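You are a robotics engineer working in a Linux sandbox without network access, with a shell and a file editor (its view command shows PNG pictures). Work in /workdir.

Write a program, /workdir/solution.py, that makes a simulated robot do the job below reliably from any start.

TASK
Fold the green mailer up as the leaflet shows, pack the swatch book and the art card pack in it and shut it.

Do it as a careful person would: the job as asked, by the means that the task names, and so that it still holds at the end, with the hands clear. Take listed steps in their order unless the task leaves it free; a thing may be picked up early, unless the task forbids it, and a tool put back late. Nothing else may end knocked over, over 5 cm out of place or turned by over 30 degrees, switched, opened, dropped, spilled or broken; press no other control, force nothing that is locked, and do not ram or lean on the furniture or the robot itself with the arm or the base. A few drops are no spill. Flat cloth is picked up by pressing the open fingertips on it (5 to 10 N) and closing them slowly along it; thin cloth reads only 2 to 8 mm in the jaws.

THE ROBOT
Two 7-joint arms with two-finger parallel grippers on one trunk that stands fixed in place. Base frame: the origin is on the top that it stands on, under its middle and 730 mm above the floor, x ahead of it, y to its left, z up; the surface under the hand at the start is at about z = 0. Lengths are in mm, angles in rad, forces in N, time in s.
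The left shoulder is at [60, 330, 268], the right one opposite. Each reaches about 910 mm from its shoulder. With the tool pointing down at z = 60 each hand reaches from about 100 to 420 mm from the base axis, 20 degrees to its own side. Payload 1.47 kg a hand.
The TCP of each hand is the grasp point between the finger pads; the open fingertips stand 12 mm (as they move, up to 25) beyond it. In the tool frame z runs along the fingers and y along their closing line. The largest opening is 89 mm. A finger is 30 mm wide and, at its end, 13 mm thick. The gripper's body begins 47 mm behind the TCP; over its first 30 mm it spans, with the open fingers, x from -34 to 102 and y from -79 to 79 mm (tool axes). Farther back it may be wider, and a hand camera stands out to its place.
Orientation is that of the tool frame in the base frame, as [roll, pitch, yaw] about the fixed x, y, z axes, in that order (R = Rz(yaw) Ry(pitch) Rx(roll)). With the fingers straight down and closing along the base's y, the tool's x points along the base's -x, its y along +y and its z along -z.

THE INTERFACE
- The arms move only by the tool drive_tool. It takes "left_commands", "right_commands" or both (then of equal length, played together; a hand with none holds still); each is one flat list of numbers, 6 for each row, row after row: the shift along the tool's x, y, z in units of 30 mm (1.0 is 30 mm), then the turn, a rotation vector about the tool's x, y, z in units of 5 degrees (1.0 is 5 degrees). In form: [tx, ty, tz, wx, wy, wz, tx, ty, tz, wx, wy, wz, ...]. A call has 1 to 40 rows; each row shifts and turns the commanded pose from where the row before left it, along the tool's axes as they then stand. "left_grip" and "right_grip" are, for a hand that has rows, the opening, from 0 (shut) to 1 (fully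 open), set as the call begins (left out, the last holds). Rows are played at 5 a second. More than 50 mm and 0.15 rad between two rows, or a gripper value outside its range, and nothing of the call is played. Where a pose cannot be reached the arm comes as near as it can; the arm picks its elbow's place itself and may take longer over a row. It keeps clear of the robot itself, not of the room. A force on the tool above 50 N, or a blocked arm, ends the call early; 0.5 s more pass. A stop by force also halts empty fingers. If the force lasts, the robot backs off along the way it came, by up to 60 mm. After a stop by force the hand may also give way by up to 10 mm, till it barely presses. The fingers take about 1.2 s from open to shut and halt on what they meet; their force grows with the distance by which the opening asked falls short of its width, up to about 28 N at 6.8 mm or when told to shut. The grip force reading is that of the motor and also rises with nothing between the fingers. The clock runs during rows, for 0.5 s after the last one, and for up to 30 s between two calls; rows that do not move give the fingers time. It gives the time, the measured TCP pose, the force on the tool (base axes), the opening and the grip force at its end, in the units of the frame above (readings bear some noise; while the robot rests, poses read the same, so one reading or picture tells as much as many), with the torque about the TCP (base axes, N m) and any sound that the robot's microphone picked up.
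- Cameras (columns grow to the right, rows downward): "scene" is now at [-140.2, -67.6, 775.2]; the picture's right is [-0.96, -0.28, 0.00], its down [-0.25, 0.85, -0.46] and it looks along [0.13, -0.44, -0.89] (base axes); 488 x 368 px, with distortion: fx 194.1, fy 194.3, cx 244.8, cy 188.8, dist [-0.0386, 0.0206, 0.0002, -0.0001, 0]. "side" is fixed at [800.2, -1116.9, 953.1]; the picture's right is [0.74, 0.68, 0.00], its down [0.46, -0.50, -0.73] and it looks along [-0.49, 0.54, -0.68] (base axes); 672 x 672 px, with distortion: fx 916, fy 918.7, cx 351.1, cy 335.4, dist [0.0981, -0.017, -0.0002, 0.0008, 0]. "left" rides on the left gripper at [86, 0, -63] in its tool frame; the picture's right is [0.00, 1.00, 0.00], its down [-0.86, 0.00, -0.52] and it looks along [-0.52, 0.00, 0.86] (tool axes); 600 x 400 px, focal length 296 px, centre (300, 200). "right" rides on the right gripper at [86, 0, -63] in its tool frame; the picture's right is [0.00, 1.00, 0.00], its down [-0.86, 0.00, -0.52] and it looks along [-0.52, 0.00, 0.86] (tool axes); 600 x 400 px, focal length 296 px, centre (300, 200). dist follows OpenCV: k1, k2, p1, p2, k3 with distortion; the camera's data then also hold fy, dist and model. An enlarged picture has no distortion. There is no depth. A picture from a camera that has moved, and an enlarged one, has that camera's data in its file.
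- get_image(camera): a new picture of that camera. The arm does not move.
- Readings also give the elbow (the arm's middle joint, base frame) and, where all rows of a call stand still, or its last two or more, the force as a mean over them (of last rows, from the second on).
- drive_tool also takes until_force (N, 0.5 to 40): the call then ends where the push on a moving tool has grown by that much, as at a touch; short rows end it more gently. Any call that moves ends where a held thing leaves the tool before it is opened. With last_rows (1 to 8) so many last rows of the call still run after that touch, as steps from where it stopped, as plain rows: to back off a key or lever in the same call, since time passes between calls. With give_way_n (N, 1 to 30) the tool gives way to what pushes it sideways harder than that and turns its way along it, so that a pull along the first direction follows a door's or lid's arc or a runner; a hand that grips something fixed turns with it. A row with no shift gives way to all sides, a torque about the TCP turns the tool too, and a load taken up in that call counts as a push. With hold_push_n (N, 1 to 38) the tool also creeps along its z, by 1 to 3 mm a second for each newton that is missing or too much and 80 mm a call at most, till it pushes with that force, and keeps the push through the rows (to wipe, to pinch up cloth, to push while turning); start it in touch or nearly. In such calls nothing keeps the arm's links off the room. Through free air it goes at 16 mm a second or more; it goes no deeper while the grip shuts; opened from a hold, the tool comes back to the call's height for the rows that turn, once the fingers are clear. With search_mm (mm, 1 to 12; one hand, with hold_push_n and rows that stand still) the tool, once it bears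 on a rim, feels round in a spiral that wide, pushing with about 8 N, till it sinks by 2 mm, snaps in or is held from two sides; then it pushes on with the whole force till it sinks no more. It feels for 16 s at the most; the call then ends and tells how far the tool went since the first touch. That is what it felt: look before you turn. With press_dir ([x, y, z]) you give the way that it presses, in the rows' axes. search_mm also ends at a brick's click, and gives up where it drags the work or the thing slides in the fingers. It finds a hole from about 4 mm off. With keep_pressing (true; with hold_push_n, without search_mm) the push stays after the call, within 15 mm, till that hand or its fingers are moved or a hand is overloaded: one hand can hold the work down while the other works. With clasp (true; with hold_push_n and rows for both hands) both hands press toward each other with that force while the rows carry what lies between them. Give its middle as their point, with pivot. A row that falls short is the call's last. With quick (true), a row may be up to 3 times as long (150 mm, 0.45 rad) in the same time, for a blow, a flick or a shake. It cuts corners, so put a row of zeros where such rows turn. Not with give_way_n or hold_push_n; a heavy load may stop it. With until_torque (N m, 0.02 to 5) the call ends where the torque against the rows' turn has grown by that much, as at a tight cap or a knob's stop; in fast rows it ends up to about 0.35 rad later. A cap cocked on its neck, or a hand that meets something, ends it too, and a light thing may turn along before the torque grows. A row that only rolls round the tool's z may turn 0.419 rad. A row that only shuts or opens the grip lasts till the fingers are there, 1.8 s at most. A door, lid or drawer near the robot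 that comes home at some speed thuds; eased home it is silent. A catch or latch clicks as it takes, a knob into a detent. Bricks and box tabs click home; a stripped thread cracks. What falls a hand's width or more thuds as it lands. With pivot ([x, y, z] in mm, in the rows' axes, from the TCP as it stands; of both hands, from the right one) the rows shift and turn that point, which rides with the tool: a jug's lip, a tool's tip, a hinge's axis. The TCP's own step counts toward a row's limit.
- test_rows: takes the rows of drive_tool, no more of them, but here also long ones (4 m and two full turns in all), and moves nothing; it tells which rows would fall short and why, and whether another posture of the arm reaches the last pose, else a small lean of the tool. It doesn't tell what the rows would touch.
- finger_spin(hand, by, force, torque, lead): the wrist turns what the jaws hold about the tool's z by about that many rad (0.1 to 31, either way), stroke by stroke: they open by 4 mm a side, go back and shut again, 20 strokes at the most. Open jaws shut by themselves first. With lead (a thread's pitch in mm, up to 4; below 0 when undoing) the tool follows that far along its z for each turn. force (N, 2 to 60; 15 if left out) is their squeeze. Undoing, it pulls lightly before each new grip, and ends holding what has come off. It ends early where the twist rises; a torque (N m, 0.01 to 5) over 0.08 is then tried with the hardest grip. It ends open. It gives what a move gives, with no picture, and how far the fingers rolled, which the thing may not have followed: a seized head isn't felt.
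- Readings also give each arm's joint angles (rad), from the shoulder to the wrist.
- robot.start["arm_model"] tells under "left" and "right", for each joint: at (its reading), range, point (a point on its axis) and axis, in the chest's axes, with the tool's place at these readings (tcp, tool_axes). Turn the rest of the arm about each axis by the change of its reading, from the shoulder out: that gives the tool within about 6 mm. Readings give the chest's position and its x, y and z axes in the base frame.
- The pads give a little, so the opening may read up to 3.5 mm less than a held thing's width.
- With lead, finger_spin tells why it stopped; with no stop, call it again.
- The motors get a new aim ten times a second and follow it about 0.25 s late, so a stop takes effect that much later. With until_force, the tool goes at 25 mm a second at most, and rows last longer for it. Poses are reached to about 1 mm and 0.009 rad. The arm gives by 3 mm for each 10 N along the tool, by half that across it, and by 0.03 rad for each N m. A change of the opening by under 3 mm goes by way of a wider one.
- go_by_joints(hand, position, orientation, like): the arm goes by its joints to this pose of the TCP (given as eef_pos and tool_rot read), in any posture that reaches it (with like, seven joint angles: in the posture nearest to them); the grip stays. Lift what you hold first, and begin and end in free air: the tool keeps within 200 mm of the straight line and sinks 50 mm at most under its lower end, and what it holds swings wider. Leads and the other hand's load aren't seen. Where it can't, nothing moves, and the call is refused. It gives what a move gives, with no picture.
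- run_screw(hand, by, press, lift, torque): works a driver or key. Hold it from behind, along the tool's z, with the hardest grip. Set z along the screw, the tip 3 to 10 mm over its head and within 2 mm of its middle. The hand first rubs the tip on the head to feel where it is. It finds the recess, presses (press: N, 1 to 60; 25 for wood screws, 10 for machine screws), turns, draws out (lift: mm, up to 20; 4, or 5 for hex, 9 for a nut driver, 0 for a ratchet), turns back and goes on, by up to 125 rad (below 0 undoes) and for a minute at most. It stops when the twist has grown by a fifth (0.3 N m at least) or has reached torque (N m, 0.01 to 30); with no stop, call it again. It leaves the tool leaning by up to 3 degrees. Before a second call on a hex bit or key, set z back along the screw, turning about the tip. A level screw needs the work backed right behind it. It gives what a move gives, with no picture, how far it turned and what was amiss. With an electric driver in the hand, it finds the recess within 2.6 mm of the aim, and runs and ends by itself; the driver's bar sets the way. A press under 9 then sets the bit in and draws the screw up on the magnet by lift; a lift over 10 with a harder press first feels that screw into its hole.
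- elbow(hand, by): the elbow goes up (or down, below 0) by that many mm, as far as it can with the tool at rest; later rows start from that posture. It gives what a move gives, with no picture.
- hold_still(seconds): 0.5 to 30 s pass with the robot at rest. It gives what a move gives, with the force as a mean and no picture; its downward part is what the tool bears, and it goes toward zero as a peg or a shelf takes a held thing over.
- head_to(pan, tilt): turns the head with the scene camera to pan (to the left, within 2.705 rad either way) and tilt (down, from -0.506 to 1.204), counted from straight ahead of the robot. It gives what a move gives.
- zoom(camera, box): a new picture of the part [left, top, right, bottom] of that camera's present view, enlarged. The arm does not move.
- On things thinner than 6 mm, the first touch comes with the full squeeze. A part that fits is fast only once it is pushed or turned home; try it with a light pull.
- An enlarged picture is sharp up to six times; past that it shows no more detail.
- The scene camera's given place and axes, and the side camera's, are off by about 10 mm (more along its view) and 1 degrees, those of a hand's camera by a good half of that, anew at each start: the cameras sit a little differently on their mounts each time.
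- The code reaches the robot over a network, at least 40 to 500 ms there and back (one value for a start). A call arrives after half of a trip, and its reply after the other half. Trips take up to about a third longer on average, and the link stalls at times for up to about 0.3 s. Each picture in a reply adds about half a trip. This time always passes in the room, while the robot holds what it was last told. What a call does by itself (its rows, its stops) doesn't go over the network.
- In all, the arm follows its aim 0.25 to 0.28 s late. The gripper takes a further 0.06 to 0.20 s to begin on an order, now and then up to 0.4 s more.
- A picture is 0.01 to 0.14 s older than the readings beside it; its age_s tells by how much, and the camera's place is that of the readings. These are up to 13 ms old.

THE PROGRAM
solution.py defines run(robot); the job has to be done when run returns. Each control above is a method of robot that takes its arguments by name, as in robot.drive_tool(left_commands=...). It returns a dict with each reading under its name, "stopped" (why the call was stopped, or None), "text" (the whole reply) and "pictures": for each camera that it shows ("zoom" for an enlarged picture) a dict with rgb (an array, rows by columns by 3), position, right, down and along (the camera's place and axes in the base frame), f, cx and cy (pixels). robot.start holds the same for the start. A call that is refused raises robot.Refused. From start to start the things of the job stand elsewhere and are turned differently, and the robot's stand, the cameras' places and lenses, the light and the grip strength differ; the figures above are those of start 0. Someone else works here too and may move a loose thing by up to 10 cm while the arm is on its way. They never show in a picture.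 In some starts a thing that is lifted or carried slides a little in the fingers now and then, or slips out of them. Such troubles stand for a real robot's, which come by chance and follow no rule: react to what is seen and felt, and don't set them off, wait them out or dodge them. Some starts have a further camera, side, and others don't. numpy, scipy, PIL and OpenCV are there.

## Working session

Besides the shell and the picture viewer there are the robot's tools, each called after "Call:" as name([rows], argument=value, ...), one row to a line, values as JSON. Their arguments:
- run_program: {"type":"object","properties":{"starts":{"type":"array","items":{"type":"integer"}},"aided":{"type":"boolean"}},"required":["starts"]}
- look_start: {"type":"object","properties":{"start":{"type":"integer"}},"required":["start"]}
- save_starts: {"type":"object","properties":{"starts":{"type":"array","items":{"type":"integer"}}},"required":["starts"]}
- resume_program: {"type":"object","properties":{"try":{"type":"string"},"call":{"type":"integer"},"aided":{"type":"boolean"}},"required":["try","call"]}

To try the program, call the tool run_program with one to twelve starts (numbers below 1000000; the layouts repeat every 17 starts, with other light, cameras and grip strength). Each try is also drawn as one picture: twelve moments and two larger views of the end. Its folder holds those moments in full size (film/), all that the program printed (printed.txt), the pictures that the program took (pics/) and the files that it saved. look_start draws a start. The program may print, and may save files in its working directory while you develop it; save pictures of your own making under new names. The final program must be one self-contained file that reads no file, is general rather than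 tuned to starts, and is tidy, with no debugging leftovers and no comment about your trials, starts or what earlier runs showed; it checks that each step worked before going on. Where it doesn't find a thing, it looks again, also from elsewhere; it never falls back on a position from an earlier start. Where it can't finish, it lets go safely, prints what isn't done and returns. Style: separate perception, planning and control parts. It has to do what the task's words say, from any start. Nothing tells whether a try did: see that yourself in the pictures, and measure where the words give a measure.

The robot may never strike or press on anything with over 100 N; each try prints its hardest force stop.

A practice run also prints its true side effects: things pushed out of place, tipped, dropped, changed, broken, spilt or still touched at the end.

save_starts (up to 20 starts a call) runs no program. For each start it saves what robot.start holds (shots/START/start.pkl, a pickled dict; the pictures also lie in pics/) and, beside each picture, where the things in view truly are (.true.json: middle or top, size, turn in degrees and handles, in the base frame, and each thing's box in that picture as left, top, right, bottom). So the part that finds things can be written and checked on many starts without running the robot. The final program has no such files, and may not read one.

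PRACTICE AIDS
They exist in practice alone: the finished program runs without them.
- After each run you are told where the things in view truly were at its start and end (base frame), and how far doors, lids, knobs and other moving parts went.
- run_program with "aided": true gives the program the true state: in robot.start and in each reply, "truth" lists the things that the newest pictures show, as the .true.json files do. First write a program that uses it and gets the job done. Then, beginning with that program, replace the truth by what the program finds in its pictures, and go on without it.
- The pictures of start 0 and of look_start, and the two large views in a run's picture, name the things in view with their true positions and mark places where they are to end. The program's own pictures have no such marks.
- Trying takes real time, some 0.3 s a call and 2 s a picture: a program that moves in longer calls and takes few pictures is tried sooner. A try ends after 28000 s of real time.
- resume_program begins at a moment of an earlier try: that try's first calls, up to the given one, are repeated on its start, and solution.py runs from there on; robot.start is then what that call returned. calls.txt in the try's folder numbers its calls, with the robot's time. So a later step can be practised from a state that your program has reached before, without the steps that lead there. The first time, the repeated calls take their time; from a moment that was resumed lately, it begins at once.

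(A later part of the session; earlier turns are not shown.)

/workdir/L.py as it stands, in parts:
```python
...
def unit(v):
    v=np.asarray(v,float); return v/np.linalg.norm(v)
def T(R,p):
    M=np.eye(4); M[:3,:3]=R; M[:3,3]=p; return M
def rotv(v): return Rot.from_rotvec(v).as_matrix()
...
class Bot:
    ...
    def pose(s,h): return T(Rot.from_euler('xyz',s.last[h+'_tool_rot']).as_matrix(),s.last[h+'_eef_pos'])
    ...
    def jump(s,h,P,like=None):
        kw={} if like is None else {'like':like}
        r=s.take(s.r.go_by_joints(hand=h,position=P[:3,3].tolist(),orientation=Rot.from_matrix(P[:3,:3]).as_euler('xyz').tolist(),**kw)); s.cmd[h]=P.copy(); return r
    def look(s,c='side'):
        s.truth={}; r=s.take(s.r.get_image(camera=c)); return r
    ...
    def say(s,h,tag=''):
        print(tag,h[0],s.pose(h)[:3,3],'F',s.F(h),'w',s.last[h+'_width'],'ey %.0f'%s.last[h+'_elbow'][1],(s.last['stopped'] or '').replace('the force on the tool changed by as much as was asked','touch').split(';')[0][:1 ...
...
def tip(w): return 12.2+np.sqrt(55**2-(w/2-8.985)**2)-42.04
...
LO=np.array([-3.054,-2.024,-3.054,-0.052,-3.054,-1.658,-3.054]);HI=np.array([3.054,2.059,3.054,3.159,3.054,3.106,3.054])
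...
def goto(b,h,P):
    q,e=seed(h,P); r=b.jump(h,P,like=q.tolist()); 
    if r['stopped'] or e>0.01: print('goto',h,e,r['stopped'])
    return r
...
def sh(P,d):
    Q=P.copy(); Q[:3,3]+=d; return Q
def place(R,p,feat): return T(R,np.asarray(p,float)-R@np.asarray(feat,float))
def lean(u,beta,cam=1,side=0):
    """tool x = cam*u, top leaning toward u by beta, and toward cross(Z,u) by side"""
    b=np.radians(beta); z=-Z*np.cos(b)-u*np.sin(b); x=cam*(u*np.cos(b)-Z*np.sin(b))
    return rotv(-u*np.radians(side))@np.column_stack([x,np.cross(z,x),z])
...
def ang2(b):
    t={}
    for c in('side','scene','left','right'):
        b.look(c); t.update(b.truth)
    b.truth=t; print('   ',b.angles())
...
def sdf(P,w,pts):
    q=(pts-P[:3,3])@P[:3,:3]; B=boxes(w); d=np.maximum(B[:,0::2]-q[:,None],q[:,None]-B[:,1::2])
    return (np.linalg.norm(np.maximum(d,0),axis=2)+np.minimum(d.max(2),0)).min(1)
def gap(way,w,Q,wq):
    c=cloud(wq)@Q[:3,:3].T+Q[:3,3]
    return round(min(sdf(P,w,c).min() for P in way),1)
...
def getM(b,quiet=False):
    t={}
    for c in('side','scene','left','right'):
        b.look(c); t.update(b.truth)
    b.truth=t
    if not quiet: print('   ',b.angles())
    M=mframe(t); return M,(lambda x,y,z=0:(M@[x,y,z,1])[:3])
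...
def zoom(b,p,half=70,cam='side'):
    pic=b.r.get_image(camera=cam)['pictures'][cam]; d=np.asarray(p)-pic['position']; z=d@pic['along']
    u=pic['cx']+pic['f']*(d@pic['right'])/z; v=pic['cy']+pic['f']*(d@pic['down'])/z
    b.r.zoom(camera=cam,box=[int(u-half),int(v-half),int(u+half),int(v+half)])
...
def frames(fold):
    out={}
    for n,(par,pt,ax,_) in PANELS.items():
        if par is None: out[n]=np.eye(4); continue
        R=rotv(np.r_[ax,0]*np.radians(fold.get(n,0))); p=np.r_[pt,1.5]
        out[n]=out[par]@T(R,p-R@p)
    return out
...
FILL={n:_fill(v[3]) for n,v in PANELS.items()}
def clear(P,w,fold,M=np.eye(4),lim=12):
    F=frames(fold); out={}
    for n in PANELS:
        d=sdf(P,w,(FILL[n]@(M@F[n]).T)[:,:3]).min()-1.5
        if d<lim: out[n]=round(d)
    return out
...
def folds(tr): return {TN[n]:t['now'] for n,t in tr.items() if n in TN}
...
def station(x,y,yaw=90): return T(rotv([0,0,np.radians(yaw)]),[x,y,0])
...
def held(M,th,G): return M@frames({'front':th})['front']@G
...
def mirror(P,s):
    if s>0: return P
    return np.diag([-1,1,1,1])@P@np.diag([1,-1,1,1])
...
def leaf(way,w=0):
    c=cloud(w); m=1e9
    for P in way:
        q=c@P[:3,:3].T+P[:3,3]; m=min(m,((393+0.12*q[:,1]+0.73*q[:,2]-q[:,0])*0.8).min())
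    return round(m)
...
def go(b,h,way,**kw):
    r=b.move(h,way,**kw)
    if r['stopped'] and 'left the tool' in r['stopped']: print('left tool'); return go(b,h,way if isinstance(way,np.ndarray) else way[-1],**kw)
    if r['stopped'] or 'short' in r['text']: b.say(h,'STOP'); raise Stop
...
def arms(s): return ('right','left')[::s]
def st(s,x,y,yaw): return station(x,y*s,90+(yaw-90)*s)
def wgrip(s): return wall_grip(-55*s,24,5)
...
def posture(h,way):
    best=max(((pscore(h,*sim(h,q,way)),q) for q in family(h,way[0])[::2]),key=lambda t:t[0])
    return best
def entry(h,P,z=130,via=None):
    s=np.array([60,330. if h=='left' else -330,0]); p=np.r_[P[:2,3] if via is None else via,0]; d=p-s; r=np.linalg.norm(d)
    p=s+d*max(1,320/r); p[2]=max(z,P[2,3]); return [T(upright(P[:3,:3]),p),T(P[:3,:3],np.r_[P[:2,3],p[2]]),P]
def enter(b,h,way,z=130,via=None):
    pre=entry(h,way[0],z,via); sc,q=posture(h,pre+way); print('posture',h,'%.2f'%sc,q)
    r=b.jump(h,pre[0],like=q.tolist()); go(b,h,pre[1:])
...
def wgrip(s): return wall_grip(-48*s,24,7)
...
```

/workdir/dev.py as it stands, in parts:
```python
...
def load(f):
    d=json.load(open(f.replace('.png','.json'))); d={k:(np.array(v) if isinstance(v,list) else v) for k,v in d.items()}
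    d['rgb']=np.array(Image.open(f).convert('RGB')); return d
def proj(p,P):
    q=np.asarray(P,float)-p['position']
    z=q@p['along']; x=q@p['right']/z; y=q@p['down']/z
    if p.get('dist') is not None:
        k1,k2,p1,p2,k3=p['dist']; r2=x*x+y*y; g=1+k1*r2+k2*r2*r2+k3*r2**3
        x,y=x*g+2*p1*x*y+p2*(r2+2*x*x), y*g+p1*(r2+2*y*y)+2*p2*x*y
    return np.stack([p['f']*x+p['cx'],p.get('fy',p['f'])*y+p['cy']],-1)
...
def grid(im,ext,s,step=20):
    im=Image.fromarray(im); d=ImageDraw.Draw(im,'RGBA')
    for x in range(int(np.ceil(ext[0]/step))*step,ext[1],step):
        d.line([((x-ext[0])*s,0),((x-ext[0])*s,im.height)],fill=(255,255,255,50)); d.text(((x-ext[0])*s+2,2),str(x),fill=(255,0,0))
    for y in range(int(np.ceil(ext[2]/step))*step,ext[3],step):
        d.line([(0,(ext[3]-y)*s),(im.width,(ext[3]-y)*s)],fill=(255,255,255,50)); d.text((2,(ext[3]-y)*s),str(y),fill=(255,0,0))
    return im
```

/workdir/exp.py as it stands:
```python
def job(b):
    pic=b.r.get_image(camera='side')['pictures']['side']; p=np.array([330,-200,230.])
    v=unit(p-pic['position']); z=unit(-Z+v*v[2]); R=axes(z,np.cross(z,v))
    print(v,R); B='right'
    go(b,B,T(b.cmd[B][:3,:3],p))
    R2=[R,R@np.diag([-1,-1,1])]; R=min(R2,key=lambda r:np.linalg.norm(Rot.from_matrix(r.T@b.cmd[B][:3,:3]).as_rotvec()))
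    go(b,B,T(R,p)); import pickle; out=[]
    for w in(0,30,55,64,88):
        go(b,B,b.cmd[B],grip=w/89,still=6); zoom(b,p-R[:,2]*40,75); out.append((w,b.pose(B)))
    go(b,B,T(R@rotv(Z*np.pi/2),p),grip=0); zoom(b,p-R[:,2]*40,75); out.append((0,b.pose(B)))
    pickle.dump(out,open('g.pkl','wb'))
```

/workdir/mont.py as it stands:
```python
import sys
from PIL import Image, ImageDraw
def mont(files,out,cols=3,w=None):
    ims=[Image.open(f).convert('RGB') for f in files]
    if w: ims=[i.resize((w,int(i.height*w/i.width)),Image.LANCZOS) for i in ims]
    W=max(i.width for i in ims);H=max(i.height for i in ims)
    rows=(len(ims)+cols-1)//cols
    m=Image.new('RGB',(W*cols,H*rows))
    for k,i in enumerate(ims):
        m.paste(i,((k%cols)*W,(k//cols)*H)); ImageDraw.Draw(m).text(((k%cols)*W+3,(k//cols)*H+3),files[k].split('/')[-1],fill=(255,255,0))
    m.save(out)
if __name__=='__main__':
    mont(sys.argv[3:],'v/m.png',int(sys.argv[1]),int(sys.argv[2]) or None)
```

View /workdir/v/m.png

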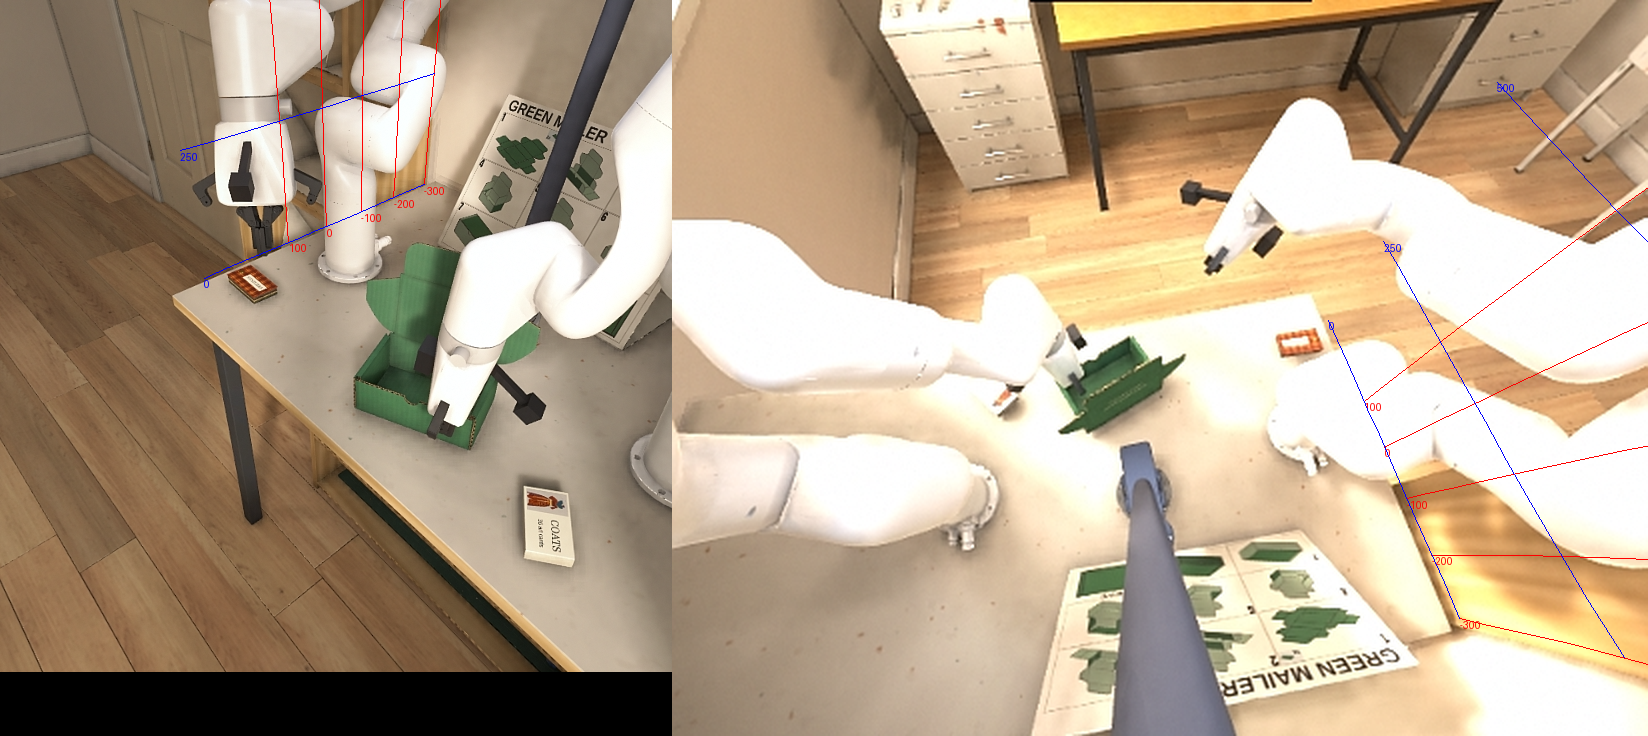

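```bash
cd /workdir
cat >> lib4.py <<'EOF'
def pscore(h,Q,E):
    sg=1 if h=='left' else -1; ey=E[:,1]*sg
    return min((np.hypot(np.maximum(E[:,0]+70,0),np.maximum(480-ey,0)).min()-130)/100,(440-ey.max())/100,(E[:,0].min()+110)/100,(ey.min()-130)/100,np.minimum(Q-LO,HI-Q).min()*3,(E[:,2].min()-380)/100,Q[:,5].min()*2)-0.02*abs(Q[0,2])
EOF
sed -i 's/np.array(\[330,-200,230.\])/np.array([430,-150,200.])/' exp.py; sh mk; cat > t7.py <<'EOF'
from dev import *
import pickle
d=sorted(glob.glob('runs/*'))[-1]; G=pickle.load(open(d+'/g.pkl','rb')); fs=sorted(glob.glob(d+'/pics/*zoom.png')); ims=[]
for k,((w,P),f) in enumerate(zip(G,fs)):
    p=load(f); s=2.2; ext=(-110,110,-40,130)
    A,B=np.meshgrid(np.arange(ext[0],ext[1],1/s),np.arange(ext[3],ext[2],-1/s))
    pts=P[:3,3]+A[...,None]*P[:3,1 if k<5 else 0]-B[...,None]*P[:3,2]
    uv=proj(p,pts).astype(np.float32)-0.5; ims.append(grid(cv2.remap(p['rgb'],uv[...,0],uv[...,1],cv2.INTER_CUBIC),ext,s))
W,H=ims[0].size; m=Image.new('RGB',(W*3,H*2))
for k,i in enumerate(ims): m.paste(i,(k%3*W,k//3*H))
m.save('v/m.png')
EOF
```

```text
(no output)
```

Call:
resume_program(try="050_start6", call=306, aided=true)

```text
start 6: the program ran to its end; ended at 468 s after 21 calls; force stops 0; side effects: mailer front is still touched; picture: runs/052_start6/film.png
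truly, at the start (base frame, mm): green mailer middle [265.0, -9.0, 2.0], turned 92.0 degrees; swatch book middle [246.0, -392.0, 9.0], turned 88.0 degrees; green mailer inside top [261.0, -9.0, 3.0], turned 92.0 degrees; art card pack middle [262.0, 266.0, 9.0], turned 38.0 degrees; green mailer right front ear middle [344.0, 104.0, 2.0], turned to -0.0 degrees (shut 90.0, open 0.0); green mailer front wall middle [349.0, -5.0, 2.0], turned to -0.0 degrees (shut 90.0, open 0.0); green mailer right outer wall middle [260.0, 110.0, 2.0], turned to -0.0 degrees (shut 90.0, open 0.0); green mailer right wall top middle [259.0, 144.0, 2.0], turned to 0.0 degrees (shut 90.0, open 0.0); green mailer right inner wall middle [257.0, 177.0, 2.0], turned to 0.0 degrees (shut 90.0, open 0.0); green mailer left front ear middle [353.0, -114.0, 2.0], turned to -0.0 degrees (shut 90.0, open 0.0); green mailer left inner wall middle [273.0, -195.0, 2.0], turned to 0.0 degrees (shut 90.0, open 0.0); green mailer right back ear middle [178.0, 96.0, 2.0], turned to 0.0 degrees (shut 90.0, open 0.0); green mailer left wall top middle [272.0, -161.0, 2.0], turned to 0.0 degrees (shut 90.0, open 0.0); green mailer back wall middle [181.0, -12.0, 2.0], turned to -0.0 degrees (shut 90.0, open 0.0); green mailer left outer wall middle [271.0, -128.0, 2.0], turned to -0.0 degrees (shut 90.0, open 0.0); green mailer left back ear middle [187.0, -121.0, 2.0], turned to 0.0 degrees (shut 90.0, open 0.0)
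truly, at the end (base frame, mm): green mailer middle [222.0, 26.0, 2.0], turned 112.0 degrees; swatch book middle [246.0, -392.0, 9.0], turned 88.0 degrees; green mailer inside top [218.0, 25.0, 4.0], turned 112.0 degrees; art card pack middle [262.0, 266.0, 9.0], turned 38.0 degrees; green mailer right front ear middle [219.0, 117.0, 33.0], turned to 89.4 degrees (shut 90.0, open 0.0); green mailer front wall middle [273.0, 47.0, 33.0], turned to 86.8 degrees (shut 90.0, open 0.0); green mailer right inner wall middle [191.0, 101.0, 34.0], turned to 92.0 degrees (shut 90.0, open 0.0); green mailer right wall top middle [190.0, 105.0, 64.0], turned to 87.3 degrees (shut 90.0, open 0.0); green mailer right outer wall middle [189.0, 108.0, 33.0], turned to 89.5 degrees (shut 90.0, open 0.0); green mailer back wall middle [169.0, 4.0, 32.0], turned to 84.1 degrees (shut 90.0, open 0.0); green mailer left inner wall middle [252.0, -50.0, 33.0], turned to 90.4 degrees (shut 90.0, open 0.0); green mailer left wall top middle [254.0, -53.0, 63.0], turned to 89.0 degrees (shut 90.0, open 0.0); green mailer right lid wing middle [123.0, 93.0, 115.0], turned to 1.2 degrees (shut 90.0, open 0.0); green mailer lid middle [160.0, 1.0, 115.0], turned to -0.5 degrees (shut 90.0, open 0.0); green mailer left outer wall middle [255.0, -56.0, 33.0], turned to 89.5 degrees (shut 90.0, open 0.0); green mailer left back ear middle [223.0, -66.0, 33.0], turned to 89.4 degrees (shut 90.0, open 0.0)
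truly, parts that move: green mailer right front ear turns from 90 (shut) to 0 (open) degrees: -0 at the start, -0 to 89.4 on the way, 89.4 at the end; green mailer front wall turns from 90 (shut) to 0 (open) degrees: -0 at the start, -0 to 86.9 on the way, 86.8 at the end; green mailer right outer wall turns from 90 (shut) to 0 (open) degrees: -0 at the start, -0 to 89.5 on the way, 89.5 at the end; green mailer right wall top turns from 90 (shut) to 0 (open) degrees: 0 at the start, 0 to 87.4 on the way, 87.3 at the end; green mailer right inner wall turns from 90 (shut) to 0 (open) degrees: 0 at the start, 0 to 92 on the way, 92 at the end; green mailer left front ear turns from 90 (shut) to 0 (open) degrees: -0 at the start, -0 to 89.4 on the way, 89.4 at the end; green mailer left inner wall turns from 90 (shut) to 0 (open) degrees: 0 at the start, 0 to 90.4 on the way, 90.4 at the end; green mailer right back ear turns from 90 (shut) to 0 (open) degrees: 0 at the start, 0 to 89.4 on the way, 89.4 at the end
[-0.4 -0.7 -0.6] [[-0.4 -0.9  0.3]
 [-0.7  0.5  0.5]
 [-0.6  0.  -0.8]]
```

```bash
cd /workdir && python3 t7.py
```

```text
(no output)
```

View /workdir/v/m.png

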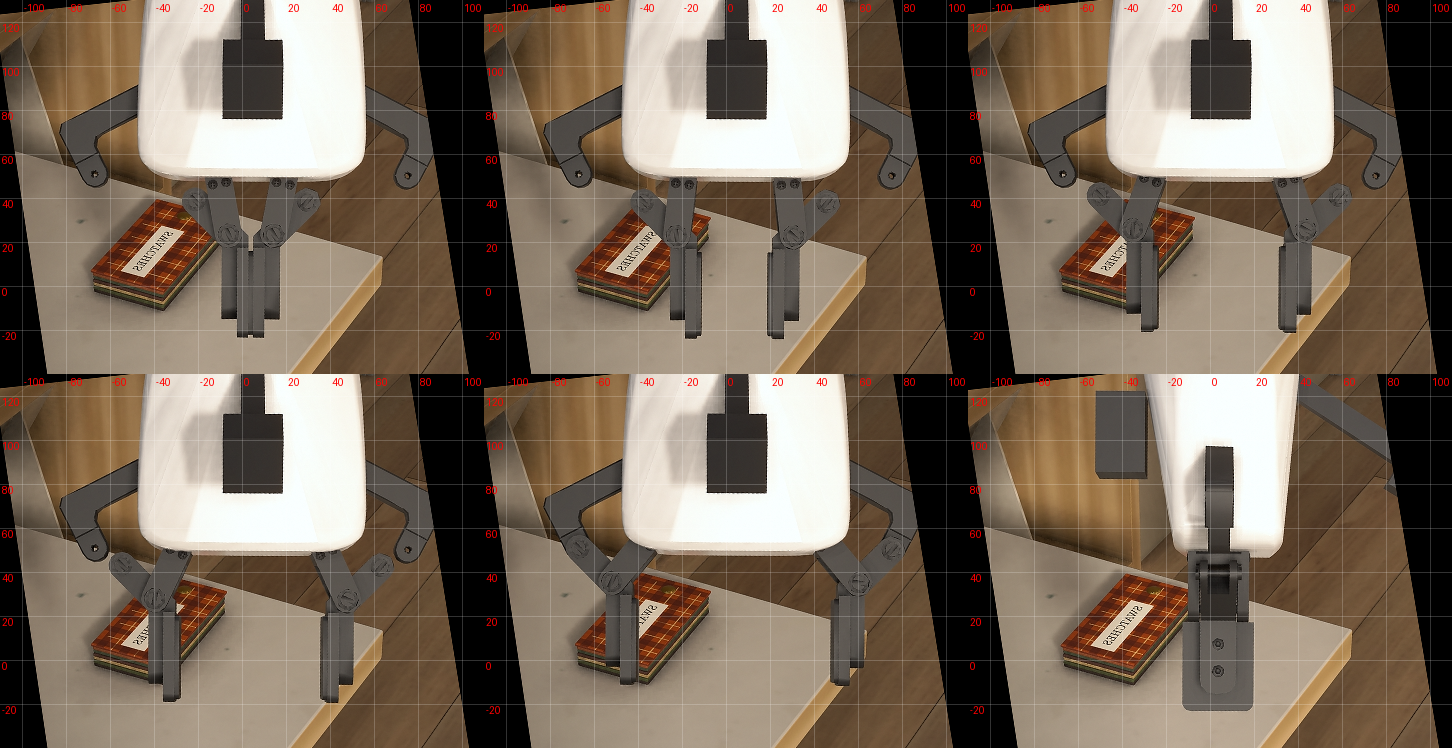

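```bash
cd /workdir
cat > lib5.py <<'EOF'
def boxes(w):
    t=tip(w); o=w/2; B=[[-22,28,-51,51,-100,-47],[-31,36,-52,52,-165,-100],[-56,-30,-15,15,-124,-80],[70,108,-15,15,-100,-50],[31,80,-8,8,-130,-85],[-45,45,-45,45,-260,-160]]
    for s in(1,-1):
        for x,y0,y1,z0,z1 in((16,o,o+6.3,t-40,t),(8,o,o+13,t-40,t-8),(14,o,o+16,t-55,t-40),(14,o+4,o+30,t-68,t-54),(7,64,85,-76,-44),(7,50,70,-90,-72)):
            B.append([-x,x,*sorted((s*y0,s*y1)),z0,z1])
    return np.array(B,float)
BOX={'front':87,'back':84,**{k+n:90 for k in('bear','fear','outer','top','inner') for n in '+-'}}
def tuck_pose(t,lid=0,cam=1,r=33,x=52,w=0):
    G=place(np.column_stack([Y*cam,np.cross(-X,Y*cam),-X]),[x,219.5+r,1.5],[0,0,tip(w)])
    return frames({'back':84,'lid':lid,'tuck':t})['tuck']@G
def wing_pose(a,lid=0,r=36,l=52,yaw=0,dn=10):
    F=frames({'back':84,'lid':lid,'wing+':a}); Lf=F['lid']; W=F['wing+']
    z=rotv(Z*np.radians(-yaw))@unit(-X-Z*np.tan(np.radians(dn))); x=unit(Z-z*z[2]); R=np.column_stack([x,np.cross(z,x),z])
    p=(W@[77+r,115.2+l,0,1])[:3]; out=-W[:3,2]; P=place(R,p+out*45,[0,0,24.4]); q=(FILL['wing+']@W.T)[:,:3]
    for i in range(6): P=sh(P,-out*(sdf(P,0,q).min()-1.5))
    return P
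EOF
echo 'cat lib0.py lib1.py model.py lib2.py lib3.py lib4.py lib5.py > L.py; cat L.py exp.py > solution.py' > mk; sh mk
cat > t5.py <<'EOF'
from L import *
I=np.eye(4); H=held(I,87,wgrip(1)); S=st(1,222,-25,52)
for cam in(1,-1):
    way=[tuck_pose(t,-15*t/120,cam) for t in np.linspace(0,120,7)]
    for t,P in zip(np.linspace(0,120,7),way): print(t,P[:3,3],clear(P,3,{**BOX,'tuck':t,'lid':-15*t/120},lim=8),gap([P],3,H,3))
    W=[S@P for P in [sh(way[0],X*60)]+way]; sc,q=posture('left',W); print(sc,q,leaf(W))
way=[wing_pose(a,0,yaw=np.interp(a,[0,90,160],[-25,0,20])) for a in np.linspace(-10,160,8)]
for a,P in zip(np.linspace(-10,160,8),way): print(round(a),P[:3,3],clear(P,0,{**BOX,'tuck':60,'wing+':a},lim=8),gap([P],3,H,3))
W=[S@P for P in way]; sc,q=posture('left',W); print(sc,q,leaf(W))
for t in(60,90,110,130,150): print(t,[clear(H,3,{**BOX,'tuck':t,'lid':l},lim=18).get('tuck') for l in(0,-10,-20)])
EOF
python3 t5.py
```

```text
0.0 [ 76.4  74.7 198.9] {'tuck': 0} 115.6
20.0 [ 76.4  69.2 197.9] {'tuck': 0} 110.5
40.0 [ 76.4  64.3 193.6] {'tuck': 0} 105.1
60.0 [ 76.4  60.8 186.5] {'tuck': 0} 103.5
80.0 [ 76.4  59.5 177.1] {'tuck': 0} 100.9
100.0 [ 76.4  60.9 166.2] {'tuck': 0, 'wing+': 1} 100.1
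120.0 [ 76.4  65.2 154.6] {'tuck': 0, 'wing+': -6} 102.4
0.5828393752498383 [-0.8  0.2  0.8  2.5  0.9  1.7 -2.8] 74
0.0 [ 76.4  74.7 198.9] {'tuck': 0, 'wing+': -3} 115.6
20.0 [ 76.4  69.2 197.9] {'tuck': 0, 'wing+': -2} 110.5
40.0 [ 76.4  64.3 193.6] {'tuck': 0} 105.1
60.0 [ 76.4  60.8 186.5] {'tuck': 0} 103.5
80.0 [ 76.4  59.5 177.1] {'tuck': 0, 'wing+': 8} 100.9
100.0 [ 76.4  60.9 166.2] {'tuck': 0, 'wing+': -5} 100.1
120.0 [ 76.4  65.2 154.6] {'tuck': 0, 'wing+': -6} 102.4
1.31848113762648 [ 0.5  0.2 -0.5  2.5  1.   1.9  0.2] 74
-10 [132.1  94.3 116.4] {'wing+': 0} 168.5
14 [136.4  73.9 118.4] {'wing+': 0} 157.6
39 [133.9  56.2 119.9] {'wing+': 0} 144.7
63 [122.7  39.9 121.4] {'wing+': 0} 126.5
87 [107.2  30.6 122.1] {'wing+': 0} 109.5
111 [ 91.8  28.4 122. ] {'wing+': 0} 98.2
136 [ 78.2  31.8 121.3] {'wing+': 0} 92.9
160 [ 67.9  39.4 120.2] {'lid': 7, 'wing+': 0} 83.6
0.2746684567681028 [-0.8  0.1  0.6  2.9  1.1  1.4 -3. ] 16
60 [None, None, None]
90 [None, None, None]
110 [12, None, None]
130 [4, 17, None]
150 [13, None, None]
```

```bash
cd /workdir && cat >> lib5.py <<'EOF'
def brief(b,keys=('back','lid','tuck','wing+','wing-')):
    t={}
    for c in('side','scene'):
        b.look(c); t.update(b.truth)
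    b.truth=t; f=folds(t); m=t.get('green mailer',{}); print('    ',' '.join(f'{k}={f[k]:.0f}' for k in keys if k in f),m.get('centre'),m.get('yaw'),m.get('tilt'))
def tuck(b,s,S,top=125,l0=0):
    A,B=arms(s); w=lambda P:S@mirror(P,s); ex=S[:3,0]*s
    go(b,A,held(S,87,wgrip(s)),step=15)
    way=[w(tuck_pose(t,l0+(-15-l0)*min(t/100,1),-1)) for t in np.linspace(0,top,7)]
    back=[w(tuck_pose(t,-10,-1)) for t in(top*0.8,top*0.55)]
    enter(b,B,[sh(way[0],ex*70+Z*15)]+way+back,z=210); go(b,B,sh(way[0],ex*70+Z*15),grip=0.6,still=2); go(b,B,way[0]); go(b,B,way[0],grip=0,still=6); b.say(B)
    go(b,B,way[1:4],step=12); b.say(B); brief(b); go(b,B,way[4:],step=12); b.say(B); brief(b)
    go(b,B,back); go(b,B,back[-1],grip=0.3,still=4); go(b,B,sh(back[-1],ex*90)); brief(b)
def wing(b,s,S,top=155,new=True):
    A,B=arms(s); w=lambda P:S@mirror(P,s); ex=S[:3,0]*s; l0=folds(b.truth).get('lid',0)
    an=np.linspace(-30,top,10)
    way=[w(wing_pose(a,l0+np.interp(a,[-10,10,60,100,150],[0,10,10,0,-10]),yaw=np.interp(a,[0,90,160],[-25,-5,15]))) for a in an]
    ready_=sh(way[0],ex*45); out=way[::-1][1:5]+[sh(way[5],ex*70)]
    if new: enter(b,B,[sh(ready_,Z*40),ready_]+way+out,z=200)
    go(b,B,ready_,grip=0,still=2)
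    for i in(0,2,4,6,8):
        go(b,B,way[i:i+2],step=12); b.say(B,round(an[i+1])); brief(b)
    go(b,B,out); brief(b)
EOF
cat > exp.py <<'EOF'
def job(b):
    S=st(-1,222,-25,52)
    go(b,'right',T(b.cmd['right'][:3,:3],[360,-230,200]))
    tuck(b,-1,S); wing(b,-1,S,new=False)
EOF
sh mk
```

```text
(no output)
```

Call:
resume_program(try="050_start6", call=306, aided=true)

```text
start 6: the program ran to its end; ended at 484 s after 27 calls; force stops 0; side effects: mailer front is still touched; mailer left dust is still touched; picture: runs/053_start6/film.png
truly, at the start (base frame, mm): green mailer middle [265.0, -9.0, 2.0], turned 92.0 degrees; swatch book middle [246.0, -392.0, 9.0], turned 88.0 degrees; green mailer inside top [261.0, -9.0, 3.0], turned 92.0 degrees; art card pack middle [262.0, 266.0, 9.0], turned 38.0 degrees; green mailer right front ear middle [344.0, 104.0, 2.0], turned to -0.0 degrees (shut 90.0, open 0.0); green mailer front wall middle [349.0, -5.0, 2.0], turned to -0.0 degrees (shut 90.0, open 0.0); green mailer right outer wall middle [260.0, 110.0, 2.0], turned to -0.0 degrees (shut 90.0, open 0.0); green mailer right wall top middle [259.0, 144.0, 2.0], turned to 0.0 degrees (shut 90.0, open 0.0); green mailer right inner wall middle [257.0, 177.0, 2.0], turned to 0.0 degrees (shut 90.0, open 0.0); green mailer left front ear middle [353.0, -114.0, 2.0], turned to -0.0 degrees (shut 90.0, open 0.0); green mailer left inner wall middle [273.0, -195.0, 2.0], turned to 0.0 degrees (shut 90.0, open 0.0); green mailer right back ear middle [178.0, 96.0, 2.0], turned to 0.0 degrees (shut 90.0, open 0.0); green mailer left wall top middle [272.0, -161.0, 2.0], turned to 0.0 degrees (shut 90.0, open 0.0); green mailer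 back wall middle [181.0, -12.0, 2.0], turned to -0.0 degrees (shut 90.0, open 0.0); green mailer left outer wall middle [271.0, -128.0, 2.0], turned to -0.0 degrees (shut 90.0, open 0.0); green mailer left back ear middle [187.0, -121.0, 2.0], turned to 0.0 degrees (shut 90.0, open 0.0)
truly, at the end (base frame, mm): green mailer middle [221.0, 26.0, 3.0], turned 128.0 degrees; swatch book middle [246.0, -392.0, 9.0], turned 88.0 degrees; green mailer inside top [218.0, 23.0, 4.0], turned 128.0 degrees; art card pack middle [262.0, 266.0, 9.0], turned 38.0 degrees; green mailer left lid wing middle [233.0, -93.0, 115.0], turned to -1.4 degrees (shut 90.0, open 0.0); green mailer right front ear middle [194.0, 112.0, 34.0], turned to 89.4 degrees (shut 90.0, open 0.0); green mailer front wall middle [265.0, 60.0, 33.0], turned to 86.4 degrees (shut 90.0, open 0.0); green mailer right inner wall middle [171.0, 89.0, 34.0], turned to 92.0 degrees (shut 90.0, open 0.0); green mailer right wall top middle [168.0, 92.0, 64.0], turned to 87.3 degrees (shut 90.0, open 0.0); green mailer right outer wall middle [166.0, 95.0, 34.0], turned to 89.5 degrees (shut 90.0, open 0.0); green mailer left back ear middle [248.0, -62.0, 33.0], turned to 89.4 degrees (shut 90.0, open 0.0); green mailer left wall top middle [274.0, -42.0, 63.0], turned to 88.9 degrees (shut 90.0, open 0.0); green mailer back wall middle [176.0, -10.0, 33.0], turned to 83.6 degrees (shut 90.0, open 0.0); green mailer left outer wall middle [276.0, -44.0, 33.0], turned to 89.5 degrees (shut 90.0, open 0.0); green mailer left inner wall middle [272.0, -38.0, 33.0], turned to 90.4 degrees (shut 90.0, open 0.0); green mailer lid middle [171.0, -15.0, 115.0], turned to 3.4 degrees (shut 90.0, open 0.0)
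truly, parts that move: green mailer right front ear turns from 90 (shut) to 0 (open) degrees: -0 at the start, -0 to 89.4 on the way, 89.4 at the end; green mailer front wall turns from 90 (shut) to 0 (open) degrees: -0 at the start, -0 to 86.9 on the way, 86.4 at the end; green mailer right outer wall turns from 90 (shut) to 0 (open) degrees: -0 at the start, -0 to 89.5 on the way, 89.5 at the end; green mailer right wall top turns from 90 (shut) to 0 (open) degrees: 0 at the start, 0 to 87.4 on the way, 87.3 at the end; green mailer right inner wall turns from 90 (shut) to 0 (open) degrees: 0 at the start, 0 to 92 on the way, 92 at the end; green mailer left front ear turns from 90 (shut) to 0 (open) degrees: -0 at the start, -0 to 89.4 on the way, 89.4 at the end; green mailer left inner wall turns from 90 (shut) to 0 (open) degrees: 0 at the start, 0 to 90.4 on the way, 90.4 at the end; green mailer right back ear turns from 90 (shut) to 0 (open) degrees: 0 at the start, 0 to 89.4 on the way, 89.4 at the end
posture right 0.15 [-0.1 -0.7  0.7  2.5  0.5  1.2  1.2]
 r [212.3 -78.8 199.1] F [-0.4 -0.8 -0.3] w 3.3 ey -322 
 r [219.  -74.2 186. ] F [0.4 3.7 4. ] w 3.3 ey -322 
     back=84 lid=-8 tuck=61 wing-=0 [221.0, 26.0, 3.0] 128.0 1
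 r [216.1 -75.1 152.5] F [-0.9  4.4  5.9] w 2.8 ey -316 
     back=84 lid=-13 tuck=124 wing-=-26 [221.0, 25.0, 3.0] 128.0 1
     back=84 wing+=1 wing-=-10 [221.0, 26.0, 3.0] 128.0 1
-9 r [ 230.7 -138.4  115.7] F [-0.7  0.2 -0.4] w 0.3 ey -58 
     back=84 wing-=-5 [221.0, 26.0, 3.0] 128.0 1
SHORT right hand out of reach, approached as far as the arm can: row 2 (row 2: joint 7 at its end (1 is at the shoulder); short by 10.0 mm and 0.035 rad)
STOP r [ 237.7 -135.1  117.3] F [-1.1  0.  -0.7] w 0.3 ey -54 
    front=86 back=84 lid=3 bear+=89 fear+=89 outer+=90 top+=87 inner+=92 bear-=89 outer-=90 top-=89 inner-=90 ?tuck,wing+,fear- M=[221.0, 26.0, 3.0] 128.0 tilt 1
```

```bash
cd /workdir && sh pr 3; python3 mont.py 3 450 $(ls $(ls -d runs/* | tail -1)/pics/*side.png | tail -9 | sed -n '1p;2p;3p;5p;8p;9p')
```

```text
runs/053_start6
333 483.5 s get_image
posture right 0.15 [-0.1 -0.7  0.7  2.5  0.5  1.2  1.2]
 r [212.3 -78.8 199.1] F [-0.4 -0.8 -0.3] w 3.3 ey -322 
 r [219.  -74.2 186. ] F [0.4 3.7 4. ] w 3.3 ey -322 
```

View /workdir/v/m.png

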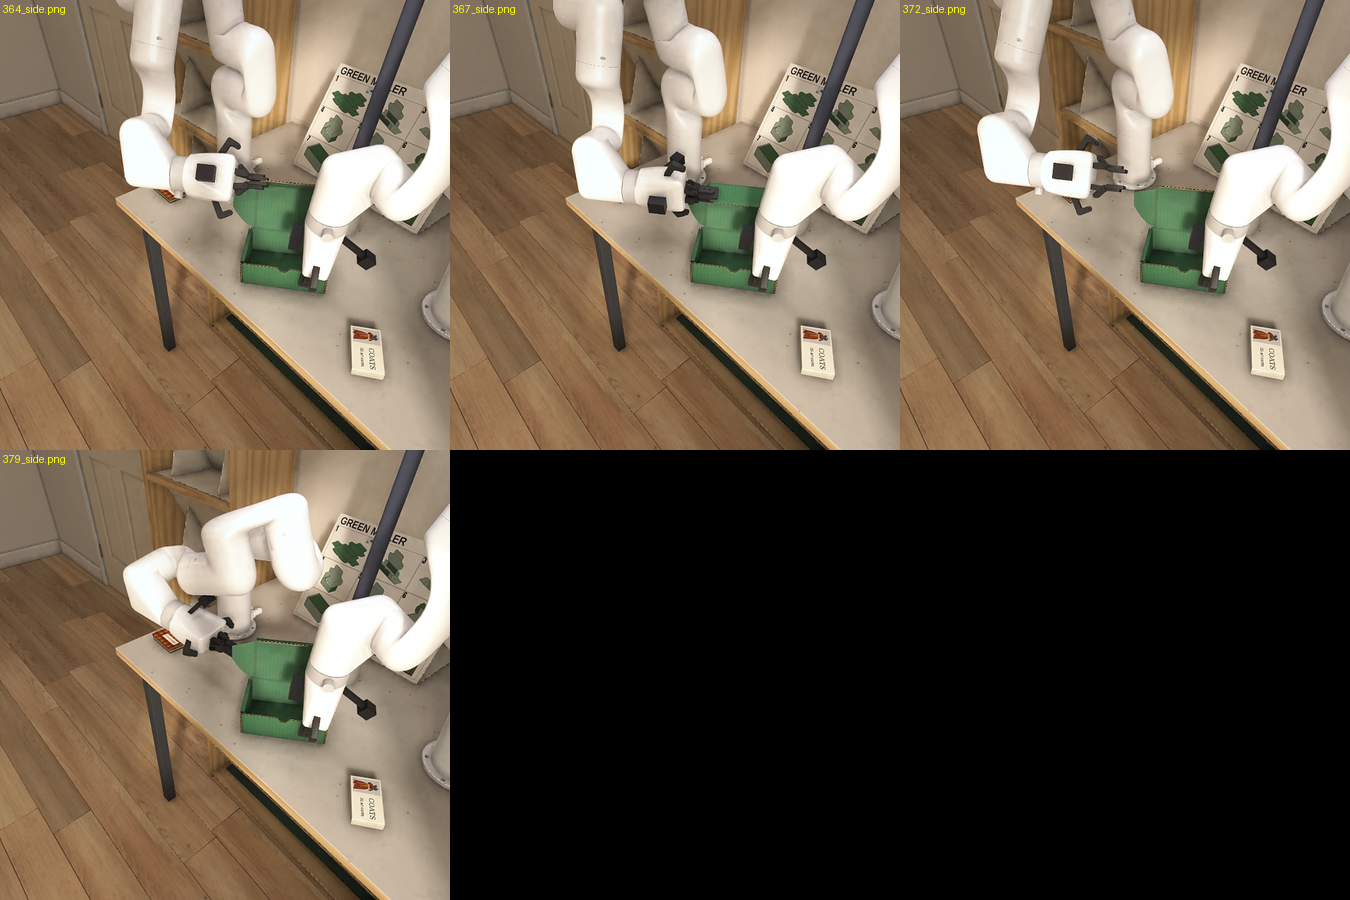

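```bash
cd /workdir && python3 - <<'EOF'
s=open('lib5.py').read()
s=s.replace("x=unit(Z-z*z[2]); R=np.column_stack([x,np.cross(z,x),z])","x=unit(np.cross(Z,-z)); R=np.column_stack([x,np.cross(z,x),z])")
s=s.replace("yaw=0,dn=10","yaw=0,dn=20")
open('lib5.py','w').write(s)
EOF
sh mk; cat > t5.py <<'EOF'
from L import *
I=np.eye(4); H=held(I,87,wgrip(1)); S=st(1,222,-25,52)
an=np.linspace(-30,155,10)
way=[wing_pose(a,0,yaw=np.interp(a,[0,90,160],[-15,0,15])) for a in an]
for a,P in zip(an,way): print(round(a),P[:3,3],P[:3,0],clear(P,0,{**BOX,'tuck':60,'wing+':a},lim=8),gap([P],3,H,3))
for y in(45,52,60):
  S=st(1,222,-25,y);W=[S@P for P in [sh(way[0],X*45)]+way]; sc,q=posture('left',W); print(sc,q,leaf(W))
EOF
python3 t5.py; grep -n "" runs/053_start6/calls.txt | tail -16
```

```text
-30 [118.6 109.9 118.4] [-0.3  1.   0. ] {'wing+': 0} 160.7
-9 [131.7  95.3 120. ] [-0.3  1.   0. ] {'wing+': 0} 167.3
11 [138.   80.9 121.4] [-0.2  1.   0. ] {'wing+': 0} 161.8
32 [138.2  63.8 123. ] [-0.2  1.   0. ] {'wing+': 0} 151.1
52 [130.9  47.  124.7] [-0.1  1.   0. ] {'wing+': 0} 135.1
73 [117.6  35.  125.8] [-0.1  1.   0. ] {'wing+': 0} 117.3
93 [101.3  29.6 126.2] [ 0.  1. -0.] {'wing+': 0} 100.9
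114 [ 91.4  28.3 126.2] [ 0.1  1.  -0. ] {'wing+': 0} 93.0
134 [ 82.2  28.8 125.9] [ 0.2  1.  -0. ] {'wing+': 0} 87.6
155 [ 72.4  32.9 125.3] [ 0.2  1.  -0. ] {'wing+': 0} 85.8
1.062450173812981 [ 0.2  0.1 -0.3  2.6  0.9  1.5  1.9] 32
0.7509204403340191 [-0.7 -0.   0.5  2.8  0.9  1.4  1.9] 54
0.28372160691043 [-1.3 -0.4  1.1  3.   1.1  1.7  1.7] 81
318:318 464.9 s get_image
319:319 465.2 s get_image
320:320 467.7 s drive_tool
321:321 469.8 s drive_tool
322:322 471.2 s drive_tool
323:323 471.4 s get_image
324:324 471.8 s get_image
325:325 478.4 s drive_tool
326:326 480.4 s drive_tool
327:327 480.6 s get_image
328:328 481.0 s get_image
329:329 482.3 s drive_tool
330:330 482.5 s get_image
331:331 482.9 s get_image
332:332 483.2 s get_image
333:333 483.5 s get_image
```

```bash
cd /workdir && sed -i 's/yaw=np.interp(a,\[0,90,160\],\[-25,-5,15\])/yaw=np.interp(a,[0,90,160],[-15,0,15])/' lib5.py && cat >> lib5.py <<'EOF'
def park(b,h):
    s=1 if h=='left' else -1; P=b.cmd[h]
    go(b,h,T(P[:3,:3],[380,230*s,210])); goto(b,h,T(lean(Y*s,0),[380,260*s,210]))
def take(b,s,M,th,then=()):
    A,B=arms(s); G=wgrip(s); P=held(M,th,G); up=-P[:3,2]; pre=[sh(P,up*85-M[:3,1]*30),sh(P,up*48)]
    enter(b,A,pre+[P]+[held(S,th,G) for S in then]); go(b,A,pre[0],grip=0.5,still=2); go(b,A,[pre[1],P]); go(b,A,P,grip=0,still=6); b.say(A,'grip')
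def leave(b,s,S):
    A,B=arms(s); P=b.cmd[A]; up=-P[:3,2]; go(b,A,P,grip=0.4,still=5); go(b,A,[sh(P,up*48),sh(P,up*85-S[:3,1]*40)]); park(b,A)
EOF
cat > exp.py <<'EOF'
def job(b):
    S=st(-1,222,-25,52); brief(b)
    wing(b,-1,S); park(b,'right')
    S=station(222,0,90); go(b,'left',held(S,87,wgrip(-1)),step=15); leave(b,-1,S)
    M,W=getM(b); S=st(1,222,-25,52); take(b,1,M,87,[S]); go(b,'right',held(S,87,wgrip(1)),step=15); brief(b); wing(b,1,S); park(b,'left'); ang2(b)
EOF
sh mk
```

```text
(no output)
```

Call:
resume_program(try="053_start6", call=324, aided=true)

```text
start 6: the program ran to its end; ended at 484 s after 8 calls; force stops 0; side effects: mailer front is still touched; picture: runs/054_start6/film.png
truly, at the start (base frame, mm): green mailer middle [265.0, -9.0, 2.0], turned 92.0 degrees; swatch book middle [246.0, -392.0, 9.0], turned 88.0 degrees; green mailer inside top [261.0, -9.0, 3.0], turned 92.0 degrees; art card pack middle [262.0, 266.0, 9.0], turned 38.0 degrees; green mailer right front ear middle [344.0, 104.0, 2.0], turned to -0.0 degrees (shut 90.0, open 0.0); green mailer front wall middle [349.0, -5.0, 2.0], turned to -0.0 degrees (shut 90.0, open 0.0); green mailer right outer wall middle [260.0, 110.0, 2.0], turned to -0.0 degrees (shut 90.0, open 0.0); green mailer right wall top middle [259.0, 144.0, 2.0], turned to 0.0 degrees (shut 90.0, open 0.0); green mailer right inner wall middle [257.0, 177.0, 2.0], turned to 0.0 degrees (shut 90.0, open 0.0); green mailer left front ear middle [353.0, -114.0, 2.0], turned to -0.0 degrees (shut 90.0, open 0.0); green mailer left inner wall middle [273.0, -195.0, 2.0], turned to 0.0 degrees (shut 90.0, open 0.0); green mailer right back ear middle [178.0, 96.0,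 2.0], turned to 0.0 degrees (shut 90.0, open 0.0); green mailer left wall top middle [272.0, -161.0, 2.0], turned to 0.0 degrees (shut 90.0, open 0.0); green mailer back wall middle [181.0, -12.0, 2.0], turned to -0.0 degrees (shut 90.0, open 0.0); green mailer left outer wall middle [271.0, -128.0, 2.0], turned to -0.0 degrees (shut 90.0, open 0.0); green mailer left back ear middle [187.0, -121.0, 2.0], turned to 0.0 degrees (shut 90.0, open 0.0)
truly, at the end (base frame, mm): green mailer middle [221.0, 26.0, 3.0], turned 128.0 degrees; swatch book middle [246.0, -392.0, 9.0], turned 88.0 degrees; green mailer inside top [218.0, 23.0, 4.0], turned 128.0 degrees; art card pack middle [262.0, 266.0, 9.0], turned 38.0 degrees; green mailer right front ear middle [194.0, 112.0, 34.0], turned to 89.4 degrees (shut 90.0, open 0.0); green mailer front wall middle [265.0, 60.0, 33.0], turned to 86.4 degrees (shut 90.0, open 0.0); green mailer right inner wall middle [171.0, 89.0, 34.0], turned to 92.0 degrees (shut 90.0, open 0.0); green mailer right wall top middle [168.0, 92.0, 64.0], turned to 87.3 degrees (shut 90.0, open 0.0); green mailer right outer wall middle [166.0, 95.0, 34.0], turned to 89.5 degrees (shut 90.0, open 0.0); green mailer left lid wing middle [225.0, -98.0, 114.0], turned to -10.0 degrees (shut 90.0, open 0.0); green mailer back wall middle [176.0, -10.0, 32.0], turned to 83.6 degrees (shut 90.0, open 0.0); green mailer left inner wall middle [271.0, -39.0, 33.0], turned to 90.4 degrees (shut 90.0, open 0.0); green mailer left wall top middle [273.0, -42.0, 63.0], turned to 88.9 degrees (shut 90.0, open 0.0); green mailer right lid wing middle [106.0, 61.0, 115.0], turned to 1.2 degrees (shut 90.0, open 0.0); green mailer lid middle [167.0, -17.0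, 114.0], turned to -1.3 degrees (shut 90.0, open 0.0); green mailer left outer wall middle [276.0, -45.0, 33.0], turned to 89.5 degrees (shut 90.0, open 0.0)
truly, parts that move: green mailer right front ear turns from 90 (shut) to 0 (open) degrees: -0 at the start, -0 to 89.4 on the way, 89.4 at the end; green mailer front wall turns from 90 (shut) to 0 (open) degrees: -0 at the start, -0 to 86.9 on the way, 86.4 at the end; green mailer right outer wall turns from 90 (shut) to 0 (open) degrees: -0 at the start, -0 to 89.5 on the way, 89.5 at the end; green mailer right wall top turns from 90 (shut) to 0 (open) degrees: 0 at the start, 0 to 87.4 on the way, 87.3 at the end; green mailer right inner wall turns from 90 (shut) to 0 (open) degrees: 0 at the start, 0 to 92 on the way, 92 at the end; green mailer left front ear turns from 90 (shut) to 0 (open) degrees: -0 at the start, -0 to 89.4 on the way, 89.4 at the end; green mailer left inner wall turns from 90 (shut) to 0 (open) degrees: 0 at the start, 0 to 90.4 on the way, 90.4 at the end; green mailer right back ear turns from 90 (shut) to 0 (open) degrees: 0 at the start, 0 to 89.4 on the way, 89.4 at the end
     back=84 wing+=1 wing-=-10 [221.0, 26.0, 3.0] 128.0 1
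posture right -1.71 [ 1.3 -0.6 -0.5  2.6 -0.3  1.1 -2.6]
ELBOW right 478.6 [46.9, -444.9, 546.1]
ELBOW right 482.5 [-26.5, -612.3, 290.3]
!! 482.5 stopped in row 12 (right hand): the arm was blocked (upper arm on something outside); the commanded pose is now the meas
STOP r [ 236.5 -166.2  198.4] F [0.7 0.3 0.4] w 26.8 ey -612 stopped in row 12 (right hand): the arm was blocked (upper arm on something outside)
    front=86 back=84 bear+=89 fear+=89 outer+=90 top+=87 inner+=92 fear-=89 wing-=-10 outer-=90 top-=89 inner-=90 ?tuck,bear- M=[221.0, 26.0, 3.0] 128.0 tilt 1
```

```bash
cd /workdir && sh pr 22
```

```text
runs/054_start6
332 483.8 s get_image
     back=84 wing+=1 wing-=-10 [221.0, 26.0, 3.0] 128.0 1
posture right -1.71 [ 1.3 -0.6 -0.5  2.6 -0.3  1.1 -2.6]
ELBOW right 478.6 [46.9, -444.9, 546.1]
ELBOW right 482.5 [-26.5, -612.3, 290.3]
!! 482.5 stopped in row 12 (right hand): the arm was blocked (upper arm on something outside); the commanded pose is now the meas
STOP r [ 236.5 -166.2  198.4] F [0.7 0.3 0.4] w 26.8 ey -612 stopped in row 12 (right hand): the arm was blocked (upper arm on something outside)
    front=86 back=84 bear+=89 fear+=89 outer+=90 top+=87 inner+=92 fear-=89 wing-=-10 outer-=90 top-=89 inner-=90 M=[221.0, 26.0, 3.0] 128.0 tilt 1
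```

```bash
cd /workdir
cat >> lib5.py <<'EOF'
def enter(b,h,way,z=130,via=None):
    P=way[0]; opts=[entry(h,P,z,via),[sh(P,-P[:3,2]*30+Z*max(0,z-P[2,3])),P]]
    res=[(posture(h,pre+way),pre) for pre in opts]; (sc,q),pre=max(res,key=lambda t:t[0][0]); print('posture',h,['%.2f'%r[0][0] for r in res],q)
    if sc<0: raise Stop
    r=b.jump(h,pre[0],like=q.tolist()); go(b,h,pre[1:])
EOF
sh mk
```

```text
(no output)
```

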